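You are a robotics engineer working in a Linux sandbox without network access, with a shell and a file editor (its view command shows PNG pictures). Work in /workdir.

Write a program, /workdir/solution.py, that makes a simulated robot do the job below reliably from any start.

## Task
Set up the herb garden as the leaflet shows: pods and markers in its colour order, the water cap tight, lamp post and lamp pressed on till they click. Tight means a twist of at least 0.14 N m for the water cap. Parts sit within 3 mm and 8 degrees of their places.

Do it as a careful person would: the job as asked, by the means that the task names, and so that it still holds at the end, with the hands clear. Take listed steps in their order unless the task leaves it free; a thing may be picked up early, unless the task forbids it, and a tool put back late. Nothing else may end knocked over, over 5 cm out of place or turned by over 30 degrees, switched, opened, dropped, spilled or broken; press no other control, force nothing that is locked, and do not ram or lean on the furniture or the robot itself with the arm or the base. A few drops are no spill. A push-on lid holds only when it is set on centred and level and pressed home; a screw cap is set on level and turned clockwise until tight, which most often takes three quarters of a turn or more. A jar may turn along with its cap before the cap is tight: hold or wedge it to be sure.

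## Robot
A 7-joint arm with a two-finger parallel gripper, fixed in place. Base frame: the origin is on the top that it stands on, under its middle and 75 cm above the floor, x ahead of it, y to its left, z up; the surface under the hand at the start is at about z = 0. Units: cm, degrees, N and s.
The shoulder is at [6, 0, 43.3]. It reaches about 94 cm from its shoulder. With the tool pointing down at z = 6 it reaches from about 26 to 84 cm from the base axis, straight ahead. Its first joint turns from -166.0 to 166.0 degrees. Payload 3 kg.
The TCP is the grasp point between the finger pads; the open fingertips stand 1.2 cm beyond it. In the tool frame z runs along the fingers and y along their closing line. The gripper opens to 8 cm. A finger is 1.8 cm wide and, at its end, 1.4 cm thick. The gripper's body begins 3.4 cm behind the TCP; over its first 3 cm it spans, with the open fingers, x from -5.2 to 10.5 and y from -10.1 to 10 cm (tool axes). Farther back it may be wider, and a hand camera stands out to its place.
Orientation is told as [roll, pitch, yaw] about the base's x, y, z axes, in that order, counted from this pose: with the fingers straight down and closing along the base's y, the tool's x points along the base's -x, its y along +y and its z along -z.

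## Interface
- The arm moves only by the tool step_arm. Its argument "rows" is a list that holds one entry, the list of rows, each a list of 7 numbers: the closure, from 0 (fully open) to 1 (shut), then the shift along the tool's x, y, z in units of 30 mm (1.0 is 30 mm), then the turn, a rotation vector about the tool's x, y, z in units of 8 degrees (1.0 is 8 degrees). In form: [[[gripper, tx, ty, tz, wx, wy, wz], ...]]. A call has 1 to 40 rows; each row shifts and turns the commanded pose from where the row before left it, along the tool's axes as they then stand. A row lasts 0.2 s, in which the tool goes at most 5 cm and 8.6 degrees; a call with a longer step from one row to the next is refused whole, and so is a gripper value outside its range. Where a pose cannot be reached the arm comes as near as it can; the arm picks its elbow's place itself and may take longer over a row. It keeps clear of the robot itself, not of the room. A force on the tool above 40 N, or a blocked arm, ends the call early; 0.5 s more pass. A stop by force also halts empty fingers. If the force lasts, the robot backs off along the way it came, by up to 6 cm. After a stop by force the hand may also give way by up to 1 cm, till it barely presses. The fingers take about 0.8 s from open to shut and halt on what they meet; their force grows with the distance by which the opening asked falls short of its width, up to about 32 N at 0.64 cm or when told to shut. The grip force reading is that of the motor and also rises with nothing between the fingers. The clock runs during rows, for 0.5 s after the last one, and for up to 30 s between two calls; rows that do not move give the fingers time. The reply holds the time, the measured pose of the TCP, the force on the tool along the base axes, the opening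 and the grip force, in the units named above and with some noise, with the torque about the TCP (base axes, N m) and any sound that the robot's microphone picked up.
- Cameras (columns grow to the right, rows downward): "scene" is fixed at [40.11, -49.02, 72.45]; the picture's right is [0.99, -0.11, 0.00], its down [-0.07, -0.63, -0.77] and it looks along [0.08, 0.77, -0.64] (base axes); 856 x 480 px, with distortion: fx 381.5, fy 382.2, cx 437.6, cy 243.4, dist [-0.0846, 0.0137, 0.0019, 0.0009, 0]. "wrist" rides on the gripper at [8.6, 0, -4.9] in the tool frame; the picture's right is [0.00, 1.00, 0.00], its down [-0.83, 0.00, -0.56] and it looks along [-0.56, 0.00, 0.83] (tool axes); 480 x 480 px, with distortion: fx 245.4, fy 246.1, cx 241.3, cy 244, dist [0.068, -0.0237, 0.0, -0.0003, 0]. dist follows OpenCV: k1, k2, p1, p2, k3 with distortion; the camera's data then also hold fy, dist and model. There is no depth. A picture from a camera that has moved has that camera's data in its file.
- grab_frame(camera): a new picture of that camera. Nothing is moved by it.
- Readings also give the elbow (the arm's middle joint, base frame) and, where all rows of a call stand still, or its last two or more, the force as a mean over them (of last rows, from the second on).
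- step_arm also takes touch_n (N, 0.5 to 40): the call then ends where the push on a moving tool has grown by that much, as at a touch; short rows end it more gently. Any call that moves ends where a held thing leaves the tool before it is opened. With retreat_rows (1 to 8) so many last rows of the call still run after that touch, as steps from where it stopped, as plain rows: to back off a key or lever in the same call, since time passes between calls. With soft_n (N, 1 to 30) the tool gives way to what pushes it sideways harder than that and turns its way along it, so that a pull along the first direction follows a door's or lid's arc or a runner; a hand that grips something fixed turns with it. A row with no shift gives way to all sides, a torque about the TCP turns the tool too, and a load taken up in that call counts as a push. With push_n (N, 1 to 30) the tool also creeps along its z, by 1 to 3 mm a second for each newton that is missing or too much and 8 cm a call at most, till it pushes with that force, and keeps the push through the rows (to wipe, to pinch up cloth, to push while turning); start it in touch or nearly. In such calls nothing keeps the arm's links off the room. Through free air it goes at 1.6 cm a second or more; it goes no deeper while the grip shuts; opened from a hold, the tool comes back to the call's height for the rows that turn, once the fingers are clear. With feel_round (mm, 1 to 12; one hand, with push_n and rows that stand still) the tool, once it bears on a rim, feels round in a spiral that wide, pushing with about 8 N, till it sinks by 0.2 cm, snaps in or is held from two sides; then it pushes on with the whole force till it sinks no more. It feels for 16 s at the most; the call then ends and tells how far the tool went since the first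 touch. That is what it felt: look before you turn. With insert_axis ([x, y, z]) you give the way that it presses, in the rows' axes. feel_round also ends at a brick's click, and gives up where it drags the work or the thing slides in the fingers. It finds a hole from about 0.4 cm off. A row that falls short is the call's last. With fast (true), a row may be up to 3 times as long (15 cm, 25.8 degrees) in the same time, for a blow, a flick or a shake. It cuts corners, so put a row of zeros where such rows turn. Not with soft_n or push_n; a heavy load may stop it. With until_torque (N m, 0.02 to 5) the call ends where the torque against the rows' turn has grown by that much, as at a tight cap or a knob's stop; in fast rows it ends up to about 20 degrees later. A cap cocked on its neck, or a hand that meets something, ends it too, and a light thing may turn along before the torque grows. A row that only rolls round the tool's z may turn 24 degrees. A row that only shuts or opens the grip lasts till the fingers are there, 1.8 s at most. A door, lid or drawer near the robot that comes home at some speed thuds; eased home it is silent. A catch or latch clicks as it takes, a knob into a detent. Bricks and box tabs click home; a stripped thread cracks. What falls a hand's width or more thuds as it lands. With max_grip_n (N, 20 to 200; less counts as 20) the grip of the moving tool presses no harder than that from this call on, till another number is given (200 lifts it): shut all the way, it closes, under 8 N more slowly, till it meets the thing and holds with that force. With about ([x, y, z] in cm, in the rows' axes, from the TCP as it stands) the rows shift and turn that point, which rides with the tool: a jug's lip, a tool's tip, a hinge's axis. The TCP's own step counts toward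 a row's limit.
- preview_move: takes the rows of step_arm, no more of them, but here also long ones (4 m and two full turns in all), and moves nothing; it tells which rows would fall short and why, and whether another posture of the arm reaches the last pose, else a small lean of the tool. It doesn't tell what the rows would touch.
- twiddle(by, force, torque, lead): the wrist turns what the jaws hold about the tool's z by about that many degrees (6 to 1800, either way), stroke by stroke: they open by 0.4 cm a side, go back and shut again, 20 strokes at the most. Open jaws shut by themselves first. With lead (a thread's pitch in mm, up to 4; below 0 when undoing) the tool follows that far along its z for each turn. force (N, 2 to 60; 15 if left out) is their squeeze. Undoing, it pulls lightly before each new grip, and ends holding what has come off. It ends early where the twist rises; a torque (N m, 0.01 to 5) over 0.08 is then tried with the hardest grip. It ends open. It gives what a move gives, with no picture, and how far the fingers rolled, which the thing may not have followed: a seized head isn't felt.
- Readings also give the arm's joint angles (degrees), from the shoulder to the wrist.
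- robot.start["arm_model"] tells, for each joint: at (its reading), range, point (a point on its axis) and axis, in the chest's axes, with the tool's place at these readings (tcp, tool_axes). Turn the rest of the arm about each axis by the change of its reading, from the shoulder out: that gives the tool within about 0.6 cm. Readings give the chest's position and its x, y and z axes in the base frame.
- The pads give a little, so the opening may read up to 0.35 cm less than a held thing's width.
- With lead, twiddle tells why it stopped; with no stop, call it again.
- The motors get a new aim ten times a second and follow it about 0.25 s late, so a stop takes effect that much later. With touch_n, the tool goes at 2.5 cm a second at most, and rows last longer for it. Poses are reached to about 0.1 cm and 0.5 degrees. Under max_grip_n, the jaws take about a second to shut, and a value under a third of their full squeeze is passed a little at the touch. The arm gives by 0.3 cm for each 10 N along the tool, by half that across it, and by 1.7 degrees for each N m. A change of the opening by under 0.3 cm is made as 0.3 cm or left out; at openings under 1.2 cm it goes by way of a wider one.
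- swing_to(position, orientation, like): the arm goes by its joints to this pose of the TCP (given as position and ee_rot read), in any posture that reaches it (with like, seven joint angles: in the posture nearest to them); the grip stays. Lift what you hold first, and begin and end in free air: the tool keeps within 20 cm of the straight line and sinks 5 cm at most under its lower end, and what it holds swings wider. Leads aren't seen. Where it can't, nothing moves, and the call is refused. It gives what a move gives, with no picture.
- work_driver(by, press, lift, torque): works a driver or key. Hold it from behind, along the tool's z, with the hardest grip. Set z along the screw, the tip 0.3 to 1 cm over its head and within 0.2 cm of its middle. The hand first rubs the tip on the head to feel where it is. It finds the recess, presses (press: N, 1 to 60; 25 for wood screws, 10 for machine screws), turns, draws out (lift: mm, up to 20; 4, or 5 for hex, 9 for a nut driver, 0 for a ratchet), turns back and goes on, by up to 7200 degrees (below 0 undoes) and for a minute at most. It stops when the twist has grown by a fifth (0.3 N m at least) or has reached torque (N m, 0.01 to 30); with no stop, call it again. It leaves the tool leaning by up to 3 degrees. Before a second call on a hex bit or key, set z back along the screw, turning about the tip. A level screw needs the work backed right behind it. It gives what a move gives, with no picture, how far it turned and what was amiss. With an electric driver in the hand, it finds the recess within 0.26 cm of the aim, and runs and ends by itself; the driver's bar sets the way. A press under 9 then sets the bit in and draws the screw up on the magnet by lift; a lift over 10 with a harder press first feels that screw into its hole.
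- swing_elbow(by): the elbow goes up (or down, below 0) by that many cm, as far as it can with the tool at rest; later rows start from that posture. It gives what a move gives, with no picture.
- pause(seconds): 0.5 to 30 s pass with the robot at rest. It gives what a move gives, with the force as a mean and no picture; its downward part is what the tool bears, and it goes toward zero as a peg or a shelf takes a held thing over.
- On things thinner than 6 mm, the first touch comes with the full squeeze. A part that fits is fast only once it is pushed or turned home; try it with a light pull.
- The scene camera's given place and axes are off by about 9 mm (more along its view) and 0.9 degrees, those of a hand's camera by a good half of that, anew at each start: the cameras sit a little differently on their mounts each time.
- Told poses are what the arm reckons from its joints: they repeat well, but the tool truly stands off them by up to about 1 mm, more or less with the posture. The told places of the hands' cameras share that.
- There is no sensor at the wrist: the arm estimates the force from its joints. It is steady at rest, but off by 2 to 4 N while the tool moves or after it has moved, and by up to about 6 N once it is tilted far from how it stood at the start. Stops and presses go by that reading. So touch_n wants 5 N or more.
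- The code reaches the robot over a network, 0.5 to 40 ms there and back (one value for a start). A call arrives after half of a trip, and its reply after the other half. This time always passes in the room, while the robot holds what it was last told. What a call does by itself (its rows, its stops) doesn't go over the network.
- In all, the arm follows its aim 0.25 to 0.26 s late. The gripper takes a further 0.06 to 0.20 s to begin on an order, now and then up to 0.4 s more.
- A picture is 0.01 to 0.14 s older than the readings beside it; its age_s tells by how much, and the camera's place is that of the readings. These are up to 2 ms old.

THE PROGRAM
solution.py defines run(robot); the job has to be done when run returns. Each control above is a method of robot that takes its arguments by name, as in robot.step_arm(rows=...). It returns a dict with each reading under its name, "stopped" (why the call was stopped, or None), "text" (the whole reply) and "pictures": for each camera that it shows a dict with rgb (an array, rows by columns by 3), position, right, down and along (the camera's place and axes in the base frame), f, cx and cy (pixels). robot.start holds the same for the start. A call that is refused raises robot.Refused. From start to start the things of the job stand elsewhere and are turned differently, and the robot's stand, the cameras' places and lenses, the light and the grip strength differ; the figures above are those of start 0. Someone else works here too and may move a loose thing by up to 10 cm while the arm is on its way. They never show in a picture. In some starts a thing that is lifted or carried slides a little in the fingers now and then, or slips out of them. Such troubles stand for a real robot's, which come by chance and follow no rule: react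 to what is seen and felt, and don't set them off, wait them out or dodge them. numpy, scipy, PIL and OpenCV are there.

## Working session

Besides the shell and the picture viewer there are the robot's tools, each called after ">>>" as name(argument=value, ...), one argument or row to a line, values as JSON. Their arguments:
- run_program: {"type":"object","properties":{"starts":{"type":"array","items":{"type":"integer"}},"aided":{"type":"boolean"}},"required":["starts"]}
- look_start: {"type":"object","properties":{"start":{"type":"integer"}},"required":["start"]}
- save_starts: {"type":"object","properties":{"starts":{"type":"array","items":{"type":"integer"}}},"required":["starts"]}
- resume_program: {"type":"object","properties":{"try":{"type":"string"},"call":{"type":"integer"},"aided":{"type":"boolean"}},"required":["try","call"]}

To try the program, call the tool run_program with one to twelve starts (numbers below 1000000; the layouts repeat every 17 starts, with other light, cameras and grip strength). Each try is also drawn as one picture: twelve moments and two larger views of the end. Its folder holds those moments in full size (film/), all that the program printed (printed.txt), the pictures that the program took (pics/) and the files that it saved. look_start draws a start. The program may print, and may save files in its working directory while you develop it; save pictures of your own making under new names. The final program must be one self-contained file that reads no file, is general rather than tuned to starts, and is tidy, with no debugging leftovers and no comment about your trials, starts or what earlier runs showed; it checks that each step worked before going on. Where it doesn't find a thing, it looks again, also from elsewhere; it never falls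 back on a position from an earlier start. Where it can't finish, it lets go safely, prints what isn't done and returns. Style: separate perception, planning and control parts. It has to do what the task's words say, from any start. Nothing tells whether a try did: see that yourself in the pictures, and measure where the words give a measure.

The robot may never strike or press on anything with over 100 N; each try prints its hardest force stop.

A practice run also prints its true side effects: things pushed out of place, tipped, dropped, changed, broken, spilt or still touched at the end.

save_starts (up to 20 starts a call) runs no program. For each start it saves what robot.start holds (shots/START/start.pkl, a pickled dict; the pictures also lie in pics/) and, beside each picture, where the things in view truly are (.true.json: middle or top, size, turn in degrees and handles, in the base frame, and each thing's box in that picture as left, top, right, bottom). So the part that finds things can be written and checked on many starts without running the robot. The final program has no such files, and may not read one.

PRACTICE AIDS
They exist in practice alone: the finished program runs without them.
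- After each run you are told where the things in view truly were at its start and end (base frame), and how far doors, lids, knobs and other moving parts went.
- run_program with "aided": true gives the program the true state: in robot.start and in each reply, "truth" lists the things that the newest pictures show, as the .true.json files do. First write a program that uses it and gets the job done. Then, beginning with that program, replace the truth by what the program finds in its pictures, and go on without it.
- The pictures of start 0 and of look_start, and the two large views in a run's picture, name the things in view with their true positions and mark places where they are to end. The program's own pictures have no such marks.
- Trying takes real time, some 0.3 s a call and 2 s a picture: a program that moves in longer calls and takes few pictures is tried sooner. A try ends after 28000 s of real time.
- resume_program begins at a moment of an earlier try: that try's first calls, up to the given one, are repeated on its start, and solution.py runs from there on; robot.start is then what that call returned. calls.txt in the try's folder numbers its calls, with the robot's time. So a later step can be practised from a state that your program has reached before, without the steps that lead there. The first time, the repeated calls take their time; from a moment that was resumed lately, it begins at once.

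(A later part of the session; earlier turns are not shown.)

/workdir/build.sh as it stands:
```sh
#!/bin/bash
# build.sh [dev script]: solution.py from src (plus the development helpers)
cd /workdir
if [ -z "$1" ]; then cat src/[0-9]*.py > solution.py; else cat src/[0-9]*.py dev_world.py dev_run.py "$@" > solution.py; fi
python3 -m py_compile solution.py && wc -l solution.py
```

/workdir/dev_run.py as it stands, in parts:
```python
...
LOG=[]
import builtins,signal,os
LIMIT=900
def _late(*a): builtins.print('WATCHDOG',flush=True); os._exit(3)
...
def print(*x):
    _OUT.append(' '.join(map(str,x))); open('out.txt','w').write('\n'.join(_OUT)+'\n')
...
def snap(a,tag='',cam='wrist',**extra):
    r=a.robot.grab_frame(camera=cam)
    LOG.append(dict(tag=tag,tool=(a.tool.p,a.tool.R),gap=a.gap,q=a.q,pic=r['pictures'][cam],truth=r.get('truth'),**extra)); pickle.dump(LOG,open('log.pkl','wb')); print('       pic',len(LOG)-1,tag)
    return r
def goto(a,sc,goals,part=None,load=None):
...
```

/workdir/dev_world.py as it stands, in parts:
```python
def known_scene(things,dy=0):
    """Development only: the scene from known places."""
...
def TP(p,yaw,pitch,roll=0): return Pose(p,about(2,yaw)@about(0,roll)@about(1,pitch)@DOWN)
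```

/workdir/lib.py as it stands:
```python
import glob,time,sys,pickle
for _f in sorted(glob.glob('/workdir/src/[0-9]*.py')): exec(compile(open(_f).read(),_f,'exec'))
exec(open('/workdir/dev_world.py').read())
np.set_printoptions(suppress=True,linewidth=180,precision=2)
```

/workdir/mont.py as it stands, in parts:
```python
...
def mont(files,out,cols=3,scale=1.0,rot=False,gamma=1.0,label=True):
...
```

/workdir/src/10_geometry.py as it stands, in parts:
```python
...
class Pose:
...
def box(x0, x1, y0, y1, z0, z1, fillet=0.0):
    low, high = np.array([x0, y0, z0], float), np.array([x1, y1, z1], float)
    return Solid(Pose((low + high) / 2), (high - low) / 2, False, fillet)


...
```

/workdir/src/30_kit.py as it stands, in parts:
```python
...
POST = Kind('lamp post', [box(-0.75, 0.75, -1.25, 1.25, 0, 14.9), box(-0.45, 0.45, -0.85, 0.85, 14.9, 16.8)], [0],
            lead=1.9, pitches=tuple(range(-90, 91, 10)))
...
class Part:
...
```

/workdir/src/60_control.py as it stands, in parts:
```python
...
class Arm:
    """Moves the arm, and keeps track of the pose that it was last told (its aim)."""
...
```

View /workdir/tmp/m.png

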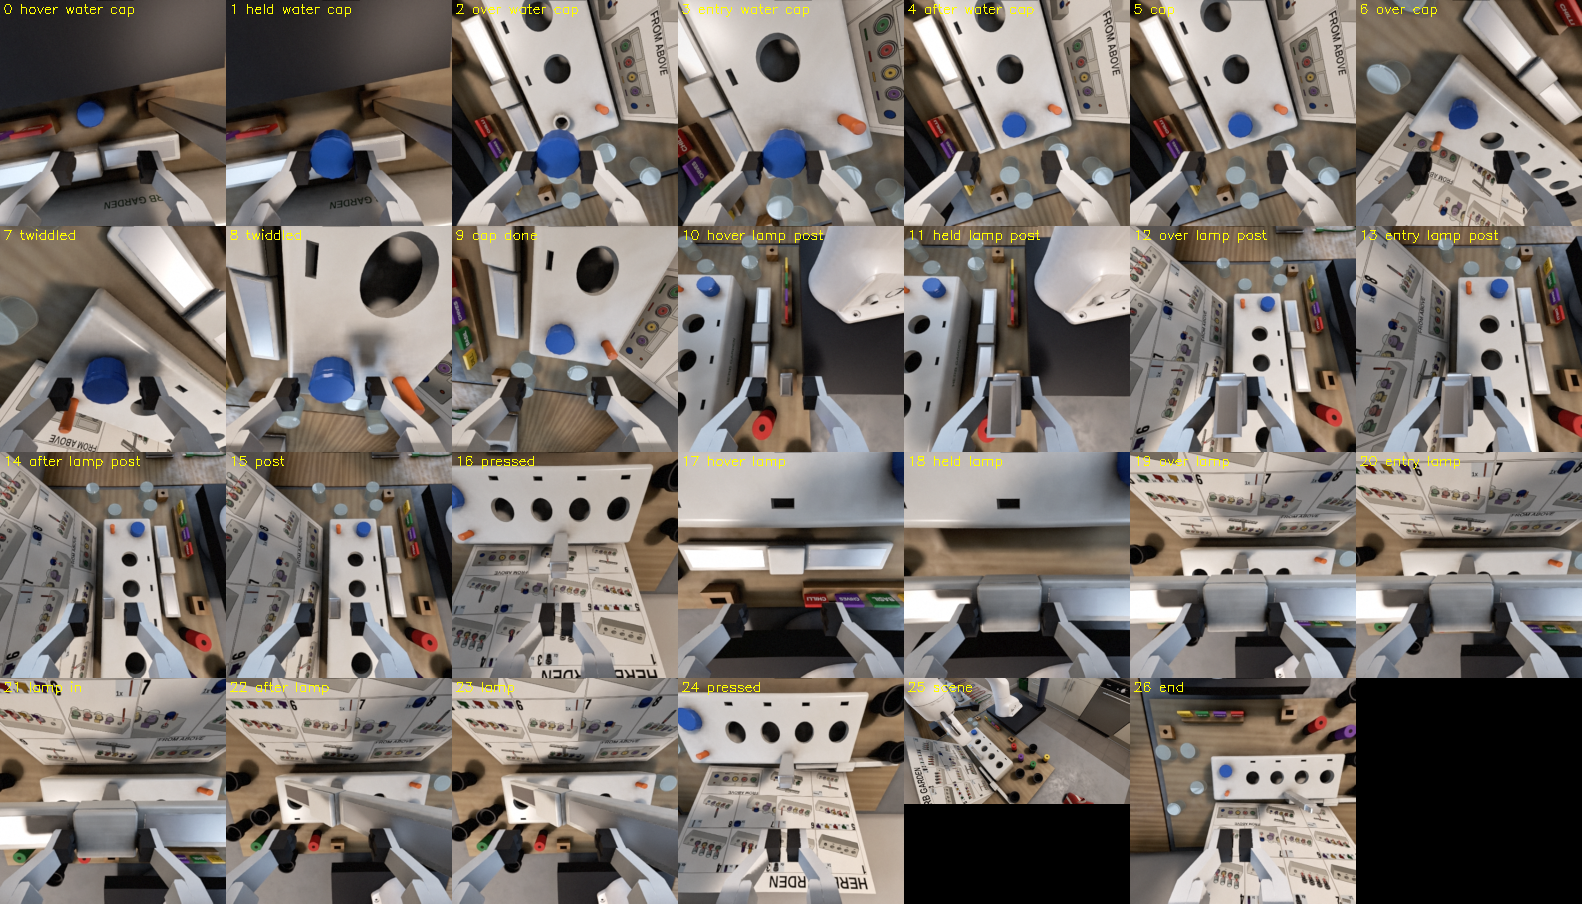

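```bash
cd /workdir
cat > tmp/z.py <<'E'
import pickle,cv2,numpy as np
from mont import mont
L=pickle.load(open('runs/019_start2/log.pkl','rb'))
def crop(i,x,y,w,h,s):
    im=L[i]['pic']['rgb'][y:y+h,x:x+w,::-1]; return cv2.resize((255*(im/255.)**0.8).astype(np.uint8),None,fx=s,fy=s,interpolation=cv2.INTER_CUBIC)
f=cv2.imread('runs/019_start2/film/11_303s.png'); print(f.shape)
ims=[crop(11,160,290,160,160,2.5),crop(16,170,160,160,160,2.5),crop(22,100,180,160,160,2.5),crop(24,200,130,280,280,400/280),crop(26,280,200,200,200,2),cv2.resize(f[f.shape[0]-200:,230:430],(400,400),interpolation=cv2.INTER_CUBIC),crop(17,130,150,200,200,2),crop(19,130,190,200,200,2)]
mont(ims,'tmp/m.png',4)
E
PYTHONPATH=. python3 tmp/z.py
```

```text
Traceback (most recent call last):
  File "/workdir/tmp/z.py", line 1, in <module>
    import pickle,cv2,numpy as np
ModuleNotFoundError: No module named 'cv2'
```

View /workdir/tmp/m.png

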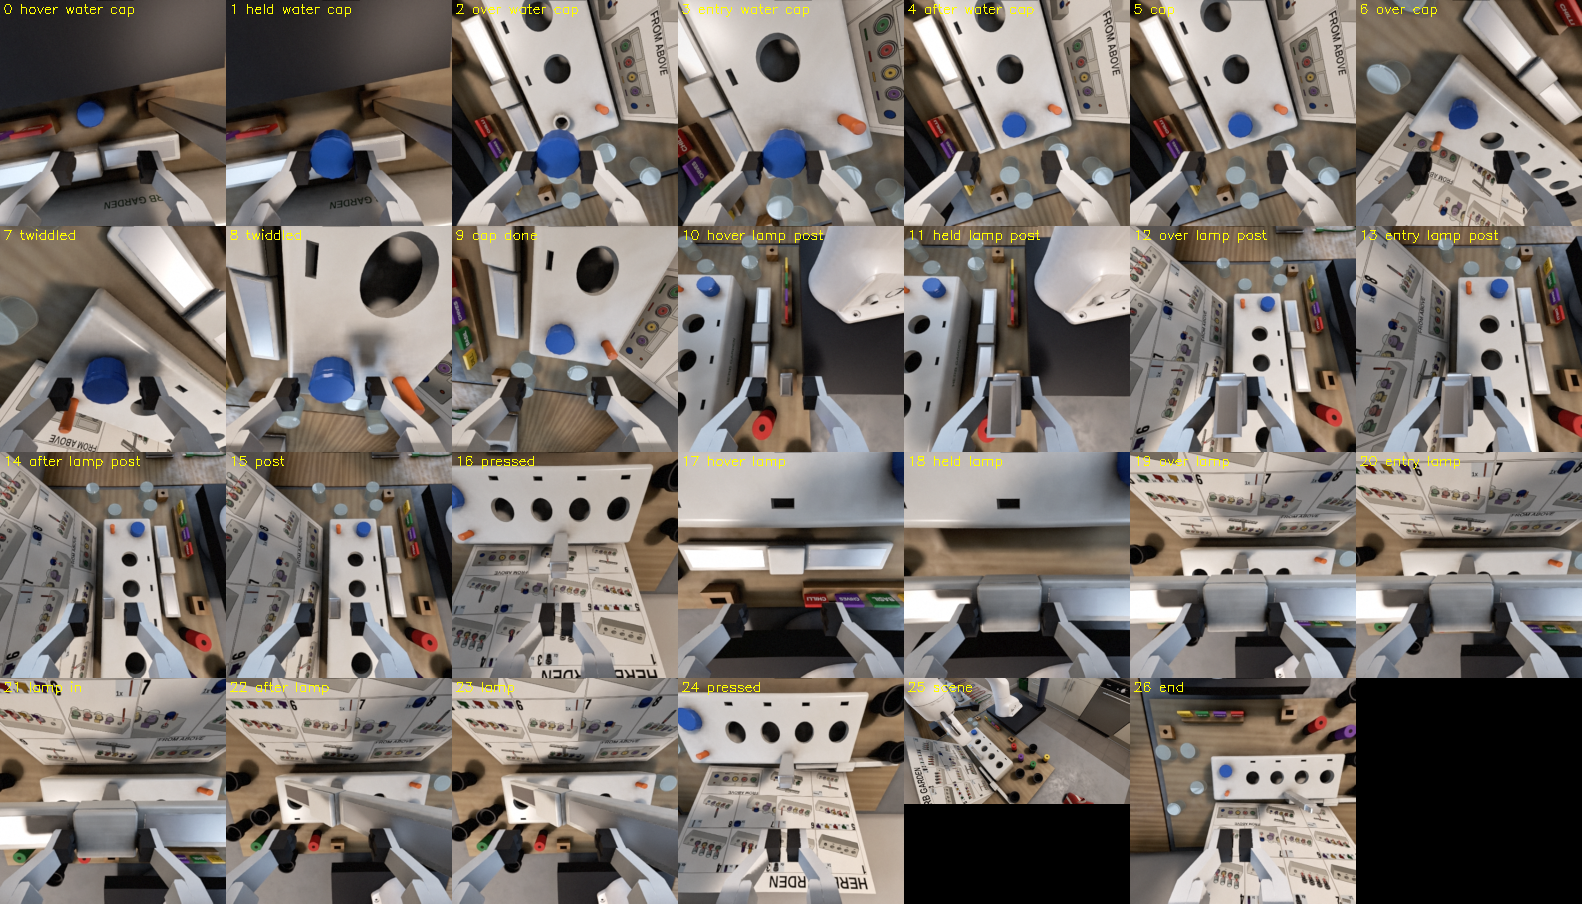

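```bash
cd /workdir && python3 -c "exec(open('tmp/z.py').read())"
```

```text
(400, 640, 3)
```

View /workdir/tmp/m.png

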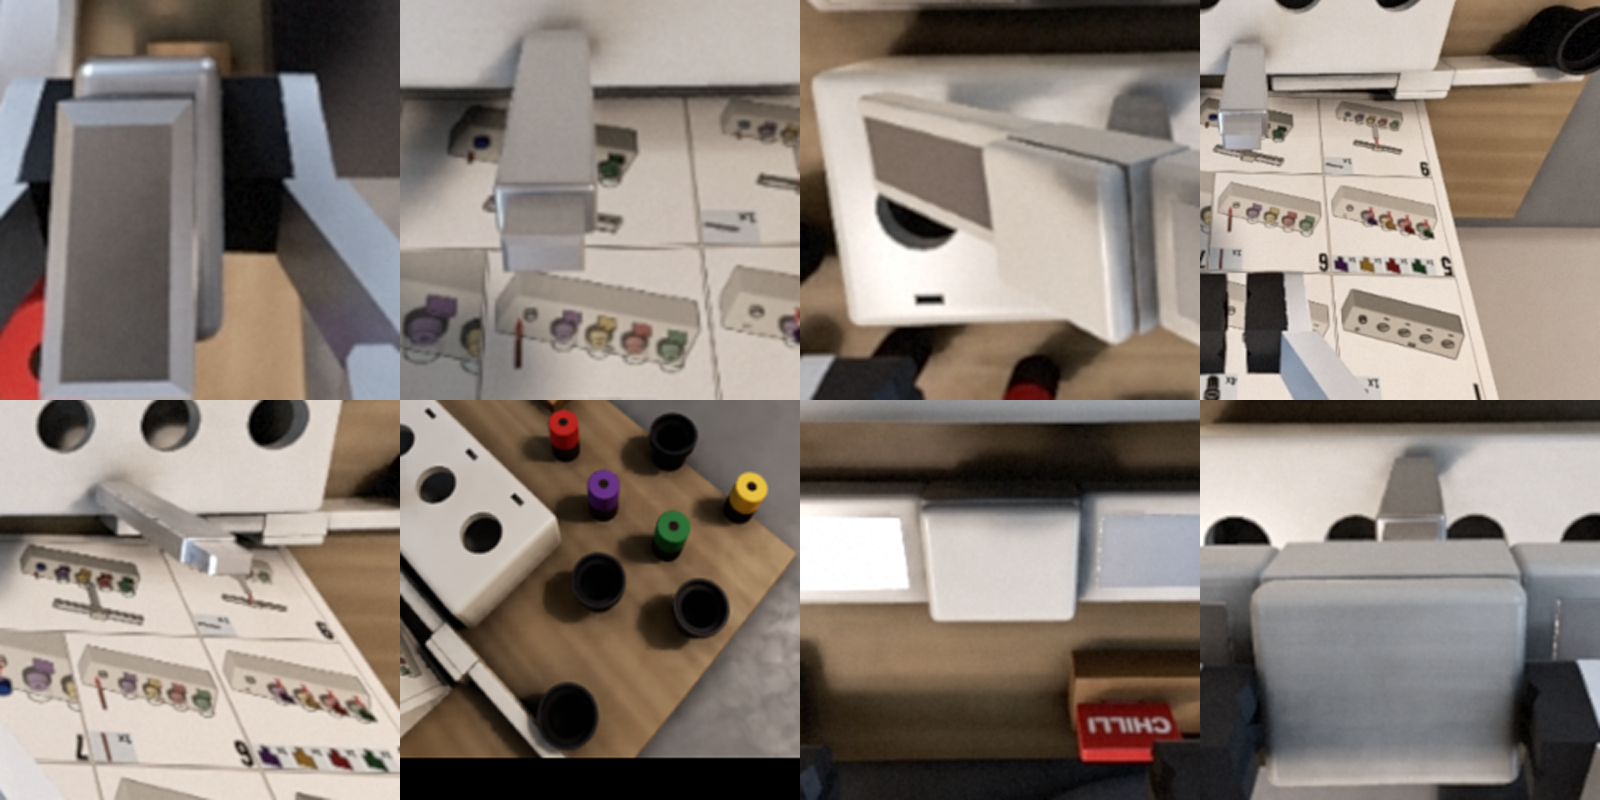

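```bash
cd /workdir && cat > ex/a.py <<'E'
def run(robot):
    a=Arm(robot); sc=known_scene([],2.5); sc.parts=[Part(POST,Pose((17.5,y,1.2))) for y in (19.7,22,24.7)]; sc.fixtures.append(box(5,50,-30,60,0,11))
    LOG.append(dict(tag='start',pic=robot.start['pictures']['wrist'],truth=robot.start.get('truth'),tool=(a.tool.p,a.tool.R),gap=a.gap,q=a.q))
    seen={}
    for p,yaw,pitch in (((38,15,30),0,30),((40,5,22),0,15),((36,-12,24),-30,30),((38,20,25),-70,25),((38,10,25),70,25),((33,30,26),100,15),((28,42,25),45,30)):
        goto(a,sc,TP(p,yaw,pitch)); r=snap(a,'survey')
        for t in r.get('truth') or []:
            if t.get('tilt',0)>45: seen[tuple(t['centre'])]=t
    for c in list(seen)[:3]:
        az=np.degrees(np.arctan2(c[1],c[0]-6))
        try: goto(a,sc,TP((c[0],c[1],14.5),az,5)); snap(a,'hover '+seen[c]['name'])
        except Exception as e: print(e)
E
sed -i 's/^LIMIT=900/LIMIT=600/' dev_run.py; ./build.sh ex/t.py ex/a.py; nproc
```

```text
1011 solution.py
2
```

>>> run_program(
  starts=[6,11,13,26],
  aided=true,
)

```text
start 6: the program ran to its end; ended at 22 s after 21 calls; force stops 0; side effects: none; picture: runs/020_start6/film.png
truly, at the start (base frame, cm): net pot middle [7.1, 49.2, 2.3], turned 94.0 degrees; seed pod middle [14.9, 34.7, 4.6], turned -39.0 degrees; pod dome middle [32.1, -6.1, 3.4], turned 43.0 degrees; herb marker middle [18.0, -0.8, 3.4], turned -90.0 degrees; net pot middle [26.3, 46.5, 4.1], turned 175.0 degrees; seed pod middle [24.0, 32.4, 4.6], turned 14.0 degrees; pod dome middle [48.7, -14.5, 3.4], turned -16.0 degrees; herb marker middle [18.0, 9.2, 3.4], turned -90.0 degrees; net pot middle [39.5, 54.2, 4.1], turned -90.0 degrees; seed pod middle [8.0, 35.0, 3.4], turned -59.0 degrees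; pod dome middle [41.1, -7.6, 3.4], turned 121.0 degrees; herb marker middle [18.0, -5.8, 3.4], turned -90.0 degrees; net pot middle [39.5, 46.0, 4.1], turned -90.0 degrees; seed pod middle [7.2, 44.6, 1.6], turned 89.0 degrees; pod dome middle [26.6, -20.2, 2.2], turned -1.0 degrees; herb marker middle [18.0, 4.2, 3.4], turned -90.0 degrees
truly, at the end (base frame, cm): net pot middle [7.1, 49.2, 2.3], turned 94.0 degrees; seed pod middle [14.9, 34.7, 4.6], turned -39.0 degrees; pod dome middle [32.1, -6.1, 3.4], turned 43.0 degrees; herb marker middle [18.0, -0.8, 3.4], turned -90.0 degrees; net pot middle [26.3, 46.5, 4.1], turned 175.0 degrees; seed pod middle [24.0, 32.4, 4.6], turned 14.0 degrees; pod dome middle [48.7, -14.5, 3.4], turned -16.0 degrees; herb marker middle [18.0, 9.2, 3.4], turned -90.0 degrees; net pot middle [39.5, 54.2, 4.1], turned -90.0 degrees; seed pod middle [8.0, 35.0, 3.4], turned -59.0 degrees; pod dome middle [41.1, -7.6, 3.4], turned 121.0 degrees; herb marker middle [18.0, -5.8, 3.4], turned -90.0 degrees; net pot middle [39.5, 46.0, 4.1], turned -90.0 degrees; seed pod middle [7.2, 44.6, 1.6], turned 89.0 degrees; pod dome middle [26.6, -20.2, 2.2], turned -1.0 degrees; herb marker middle [18.0, 4.2, 3.4], turned -90.0 degrees

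start 11: the program ran to its end; ended at 20 s after 19 calls; force stops 0; side effects: none; picture: runs/020_start11/film.png
truly, at the start (base frame, cm): net pot middle [7.0, 49.3, 2.4], turned -77.0 degrees; seed pod middle [9.5, 28.1, 3.4], turned 57.0 degrees; pod dome middle [31.8, -9.5, 3.4], turned 83.0 degrees; herb marker middle [18.0, -5.8, 3.4], turned -90.0 degrees; net pot middle [27.6, 40.6, 4.1], turned 2.0 degrees; seed pod middle [9.3, 37.7, 3.4], turned -10.0 degrees; pod dome middle [39.0, -25.2, 2.2], turned 177.0 degrees; herb marker middle [18.0, 4.2, 3.4], turned -90.0 degrees; net pot middle [39.5, 49.2, 4.1], turned -90.0 degrees; seed pod middle [18.9, 39.8, 4.6], turned 168.0 degrees; pod dome middle [38.7, -13.1, 3.4], turned -97.0 degrees; herb marker middle [18.0, -10.8, 3.4], turned -90.0 degrees; net pot middle [39.5, 41.0, 4.1], turned -90.0 degrees; seed pod middle [18.3, 33.4, 4.6], turned 118.0 degrees; pod dome middle [45.6, -20.3, 3.4], turned 100.0 degrees; herb marker middle [18.0, -0.8, 3.4], turned -90.0 degrees
truly, at the end (base frame, cm): net pot middle [7.0, 49.3, 2.4], turned -77.0 degrees; seed pod middle [9.5, 28.1, 3.4], turned 57.0 degrees; pod dome middle [31.8, -9.5, 3.4], turned 83.0 degrees; herb marker middle [18.0, -5.8, 3.4], turned -90.0 degrees; net pot middle [27.6, 40.6, 4.1], turned 2.0 degrees; seed pod middle [9.3, 37.7, 3.4], turned -10.0 degrees; pod dome middle [39.0, -25.2, 2.2], turned 177.0 degrees; herb marker middle [18.0, 4.2, 3.4], turned -90.0 degrees; net pot middle [39.5, 49.2, 4.1], turned -90.0 degrees; seed pod middle [18.9, 39.8, 4.6], turned 168.0 degrees; pod dome middle [38.7, -13.1, 3.4], turned -97.0 degrees; herb marker middle [18.0, -10.8, 3.4], turned -90.0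 degrees; net pot middle [39.5, 41.0, 4.1], turned -90.0 degrees; seed pod middle [18.3, 33.4, 4.6], turned 118.0 degrees; pod dome middle [45.6, -20.3, 3.4], turned 100.0 degrees; herb marker middle [18.0, -0.8, 3.4], turned -90.0 degrees

start 13: the program crashed; ended at 0 s after 0 calls; force stops 0; side effects: none; picture: runs/020_start13/film.png
truly, at the start (base frame, cm): net pot middle [31.0, 54.2, 4.1], turned -90.0 degrees; seed pod middle [30.6, 47.2, 4.6], turned -1.0 degrees; pod dome middle [31.0, -4.6, 3.4], turned -90.0 degrees; net pot middle [11.0, 48.8, 2.9], turned -40.0 degrees; seed pod middle [7.1, 36.1, 1.6], turned -89.0 degrees; pod dome middle [36.9, -12.9, 3.4], turned -135.0 degrees; net pot middle [39.5, 54.2, 4.1], turned -90.0 degrees; seed pod middle [21.5, 47.9, 4.6], turned -141.0 degrees; pod dome middle [37.9, -4.6, 3.4], turned -13.0 degrees; net pot middle [39.5, 46.0, 4.1], turned -90.0 degrees; seed pod middle [23.3, 38.2, 4.6], turned -72.0 degrees; pod dome middle [47.9, -11.9, 3.4], turned -176.0 degrees; float gauge middle [22.5, -12.8, 6.2], turned -90.0 degrees; water cap middle [17.5, 16.2, 2.2], turned -90.0 degrees; lamp post middle [17.5, 24.7, 9.6], turned -90.0 degrees; lamp bar middle [24.5, 13.7, 2.6], turned -90.0 degrees
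truly, at the end (base frame, cm): net pot middle [31.0, 54.2, 4.1], turned -90.0 degrees; seed pod middle [30.6, 47.2, 4.6], turned -1.0 degrees; pod dome middle [31.0, -4.6, 3.4], turned -90.0 degrees; net pot middle [11.0, 48.8, 2.9], turned -40.0 degrees; seed pod middle [7.1, 36.1, 1.6], turned -89.0 degrees; pod dome middle [36.9, -12.9, 3.4], turned -135.0 degrees; net pot middle [39.5, 54.2, 4.1], turned -90.0 degrees; seed pod middle [21.5, 47.9, 4.6], turned -141.0 degrees; pod dome middle [37.9, -4.6, 3.4], turned -13.0 degrees; net pot middle [39.5, 46.0, 4.1], turned -90.0 degrees; seed pod middle [23.3, 38.2, 4.6], turned -72.0 degrees; pod dome middle [47.9, -11.9, 3.4], turned -176.0 degrees; float gauge middle [22.5, -12.8, 6.2], turned -90.0 degrees; water cap middle [17.5, 16.2, 2.2], turned -90.0 degrees; lamp post middle [17.5, 24.7, 9.6], turned -90.0 degrees; lamp bar middle [24.5, 13.7, 2.6], turned -90.0 degrees
Traceback (most recent call last):
  File "solution.py", line 1005, in run
    goto(a,sc,TP(p,yaw,pitch)); r=snap(a,'survey')
    ~~~~^^^^^^^^^^^^^^^^^^^^^^
  File "solution.py", line 941, in goto
    assert path is not None,'no route'
           ^^^^^^^^^^^^^^^^
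AssertionError: no route

start 26: the program crashed; ended at 12 s after 10 calls; force stops 0; side effects: none; picture: runs/020_start26/film.png
truly, at the start (base frame, cm): net pot middle [9.9, 39.3, 2.4], turned 129.0 degrees; seed pod middle [9.3, 30.1, 3.4], turned 83.0 degrees; pod dome middle [26.5, -10.4, 3.4], turned -64.0 degrees; herb marker middle [18.0, -5.8, 3.4], turned -90.0 degrees; net pot middle [29.7, 48.0, 4.1], turned -60.0 degrees; seed pod middle [18.3, 32.7, 4.6], turned -143.0 degrees; pod dome middle [28.8, -17.8, 3.4], turned -120.0 degrees; herb marker middle [18.0, 4.2, 3.4], turned -90.0 degrees; net pot middle [37.3, 49.1, 4.1], turned 89.0 degrees; seed pod middle [25.6, 28.8, 4.6], turned -5.0 degrees; pod dome middle [39.9, -7.2, 3.4], turned 77.0 degrees; herb marker middle [18.0, -10.8, 3.4], turned -90.0 degrees; net pot middle [31.6, 39.9, 4.1], turned 11.0 degrees; seed pod middle [15.3, 42.2, 4.6], turned 51.0 degrees; pod dome middle [44.2, -20.0, 3.4], turned 19.0 degrees; herb marker middle [18.0, -0.8, 3.4], turned -90.0 degrees
truly, at the end (base frame, cm): net pot middle [9.9, 39.3, 2.4], turned 129.0 degrees; seed pod middle [9.3, 30.1, 3.4], turned 83.0 degrees; pod dome middle [26.5, -10.4, 3.4], turned -64.0 degrees; herb marker middle [18.0, -5.8, 3.4], turned -90.0 degrees; net pot middle [29.7, 48.0, 4.1], turned -60.0 degrees; seed pod middle [18.3, 32.7, 4.6], turned -143.0 degrees; pod dome middle [28.8, -17.8, 3.4], turned -120.0 degrees; herb marker middle [18.0, 4.2, 3.4], turned -90.0 degrees; net pot middle [37.3, 49.1, 4.1], turned 89.0 degrees; seed pod middle [25.6, 28.8, 4.6], turned -5.0 degrees; pod dome middle [39.9, -7.2, 3.4], turned 77.0 degrees; herb marker middle [18.0, -10.8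, 3.4], turned -90.0 degrees; net pot middle [31.6, 39.9, 4.1], turned 11.0 degrees; seed pod middle [15.3, 42.2, 4.6], turned 51.0 degrees; pod dome middle [44.2, -20.0, 3.4], turned 19.0 degrees; herb marker middle [18.0, -0.8, 3.4], turned -90.0 degrees
Traceback (most recent call last):
  File "solution.py", line 1005, in run
    goto(a,sc,TP(p,yaw,pitch)); r=snap(a,'survey')
    ~~~~^^^^^^^^^^^^^^^^^^^^^^
  File "solution.py", line 950, in goto
    else: raise Exception('refused')
          ^^^^^^^^^^^^^^^^^^^^^^^^^^
Exception: refused
```

```bash
cd /workdir; for d in runs/02*; do echo $d; ls -l --time-style=full-iso $d/pics | sed -n '2p;$p' | cut -c30-; tail -2 $d/out.txt; done
```

```text
runs/020_start11
71 1970-01-01 00:00:00.000000000 +0000 000_scene.json
20 1970-01-01 00:00:00.000000000 +0000 022_wrist.png
  20.3 swung 2 [-30.3  17.1  -5.9 148.8   6.5  19.3  -4.9]
       pic 9 hover pod dome
runs/020_start13
72 1970-01-01 00:00:00.000000000 +0000 000_scene.json
61 1970-01-01 00:00:00.000000000 +0000 000_wrist.png
runs/020_start26
75 1970-01-01 00:00:00.000000000 +0000 000_scene.json
32 1970-01-01 00:00:00.000000000 +0000 004_wrist.png
   swing off True [ -2.  -0. -22. 149.   4.  61.   4.] [-28.4  -0.4   5.  149.3   3.6  61.1   3.8] None
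   swing off True [ -2.  -0. -22. 149.   4.  61.   4.] [-28.4  -0.4   5.  149.3   3.6  61.1   3.8] None
runs/020_start6
72 1970-01-01 00:00:00.000000000 +0000 000_scene.json
48 1970-01-01 00:00:00.000000000 +0000 024_wrist.png
  21.9 swung 2 [ 37.8  23.1 -63.3 164.6  67.6  24.2 -46.5]
       pic 10 hover pod dometail: cannot open 'runs/020_start13/out.txt' for reading: No such file or directory
```

```bash
cd /workdir; python3 - <<'E'
exec(open('lib.py').read())
for s in range(17):
    S=pickle.load(open(f'shots/{s}/start.pkl','rb')); print(s,S['position'],S['ee_rot'],S['joint angles'],S['finger_gap'],S['pictures']['scene']['position'])
E
python3 - <<'E'
import pickle,cv2,numpy as np
from mont import mont
ims=[]
for s,ids in ((6,(1,2,3,4,5,6,7,8)),(11,(1,3,6,7,8,9)),(6,(9,10)),(26,(1,3))):
    L=pickle.load(open(f'runs/020_start{s}/log.pkl','rb'))
    for i in ids:
        im=cv2.resize(L[i]['pic']['rgb'][...,::-1],None,fx=.55,fy=.55,interpolation=cv2.INTER_AREA); cv2.putText(im,f'{s}:{i}',(3,13),0,.45,(0,255,255),1); ims.append(im)
mont(ims,'tmp/m.png',6)
E
```

```text
0 [40.9, 36.41, 31.48] [0.0, 0.0, 0.0] [45.5, 2.0, 0.7, 134.9, 0.0, 43.1, 46.3] 8.0 [ 40.11 -49.02  72.45]
1 [47.47, 9.95, 31.22] [0.0, 0.0, 0.1] [10.6, -9.9, 3.0, 149.5, 0.8, 40.4, 12.9] 7.99 [ -6.03  39.05 107.5 ]
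2 [21.45, 46.02, 31.28] [0.0, 0.0, 0.0] [71.3, -0.6, 0.1, 138.6, 0.0, 42.0, 71.4] 7.99 [39.29 49.29 55.69]
3 [25.47, 40.44, 29.33] [0.0, 0.0, 0.0] [62.4, -3.9, 2.0, 146.2, 0.2, 37.7, 64.2] 8.0 [ 39.48 -49.44  72.24]
4 [46.88, 12.53, 30.57] [-0.1, -0.1, 0.0] [14.4, -8.9, 2.7, 149.7, 0.5, 39.2, 16.6] 7.99 [  1.15  39.25 108.55]
5 [36.76, 35.96, 38.46] [0.0, 0.0, 0.1] [46.4, -9.5, 2.9, 136.7, 0.6, 52.7, 48.9] 8.0 [-3.27 71.41 98.09]
6 [22.57, 47.06, 38.46] [0.0, 0.0, 0.0] [67.2, -5.1, 3.4, 131.9, 0.4, 53.3, 70.3] 8.01 [39.58 49.81 56.07]
7 [13.79, 49.26, 35.2] [0.0, 0.0, 0.1] [77.8, -2.5, 3.2, 134.1, 0.2, 48.4, 80.9] 8.01 [39.51 49.52 72.14]
8 [31.86, 34.12, 29.34] [0.0, -0.1, 0.1] [50.4, -7.1, 2.4, 150.0, 0.4, 37.1, 52.4] 8.0 [ 39.26 -49.42  72.35]
9 [30.05, 38.14, 33.3] [0.1, 0.0, 0.1] [55.3, -8.4, 2.5, 144.2, 0.6, 44.1, 57.2] 8.02 [ 39.56 -49.23  72.34]
10 [50.63, 23.9, 34.22] [0.0, 0.0, 0.1] [27.8, -0.4, 0.3, 133.2, 0.0, 47.2, 28.1] 8.0 [22.44 49.73 72.1 ]
11 [29.18, 33.87, 36.35] [0.0, 0.0, 0.0] [53.9, -18.5, 1.7, 149.3, 0.7, 49.2, 55.0] 8.0 [39.56 64.24 56.33]
12 [36.98, 30.31, 35.99] [0.1, 0.0, -0.1] [42.5, -14.1, 1.8, 145.7, 0.7, 48.4, 43.9] 8.0 [ 40.57 -64.1   72.55]
13 [0.4, 48.25, 38.84] [0.1, 0.0, 0.1] [27.8, -19.4, 66.1, 133.4, 21.3, 56.6, 80.5] 8.0 [-3.61 72.99 95.58]
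14 [19.45, 40.6, 38.78] [0.0, 0.0, 0.1] [70.0, -17.6, 1.6, 144.5, 0.6, 53.2, 71.1] 8.0 [39.45 49.88 72.12]
15 [26.15, 46.44, 38.14] [0.1, -0.1, -0.1] [63.5, -3.7, 3.1, 130.7, 0.2, 52.9, 66.5] 7.99 [39.42 64.32 56.35]
16 [4.19, 50.31, 37.29] [0.0, 0.0, 0.0] [74.8, -3.7, 17.1, 131.9, 1.4, 51.7, 91.0] 8.0 [39.52 49.59 72.06]Traceback (most recent call last):
  File "<stdin>", line 7, in <module>
IndexError: list index out of range
```

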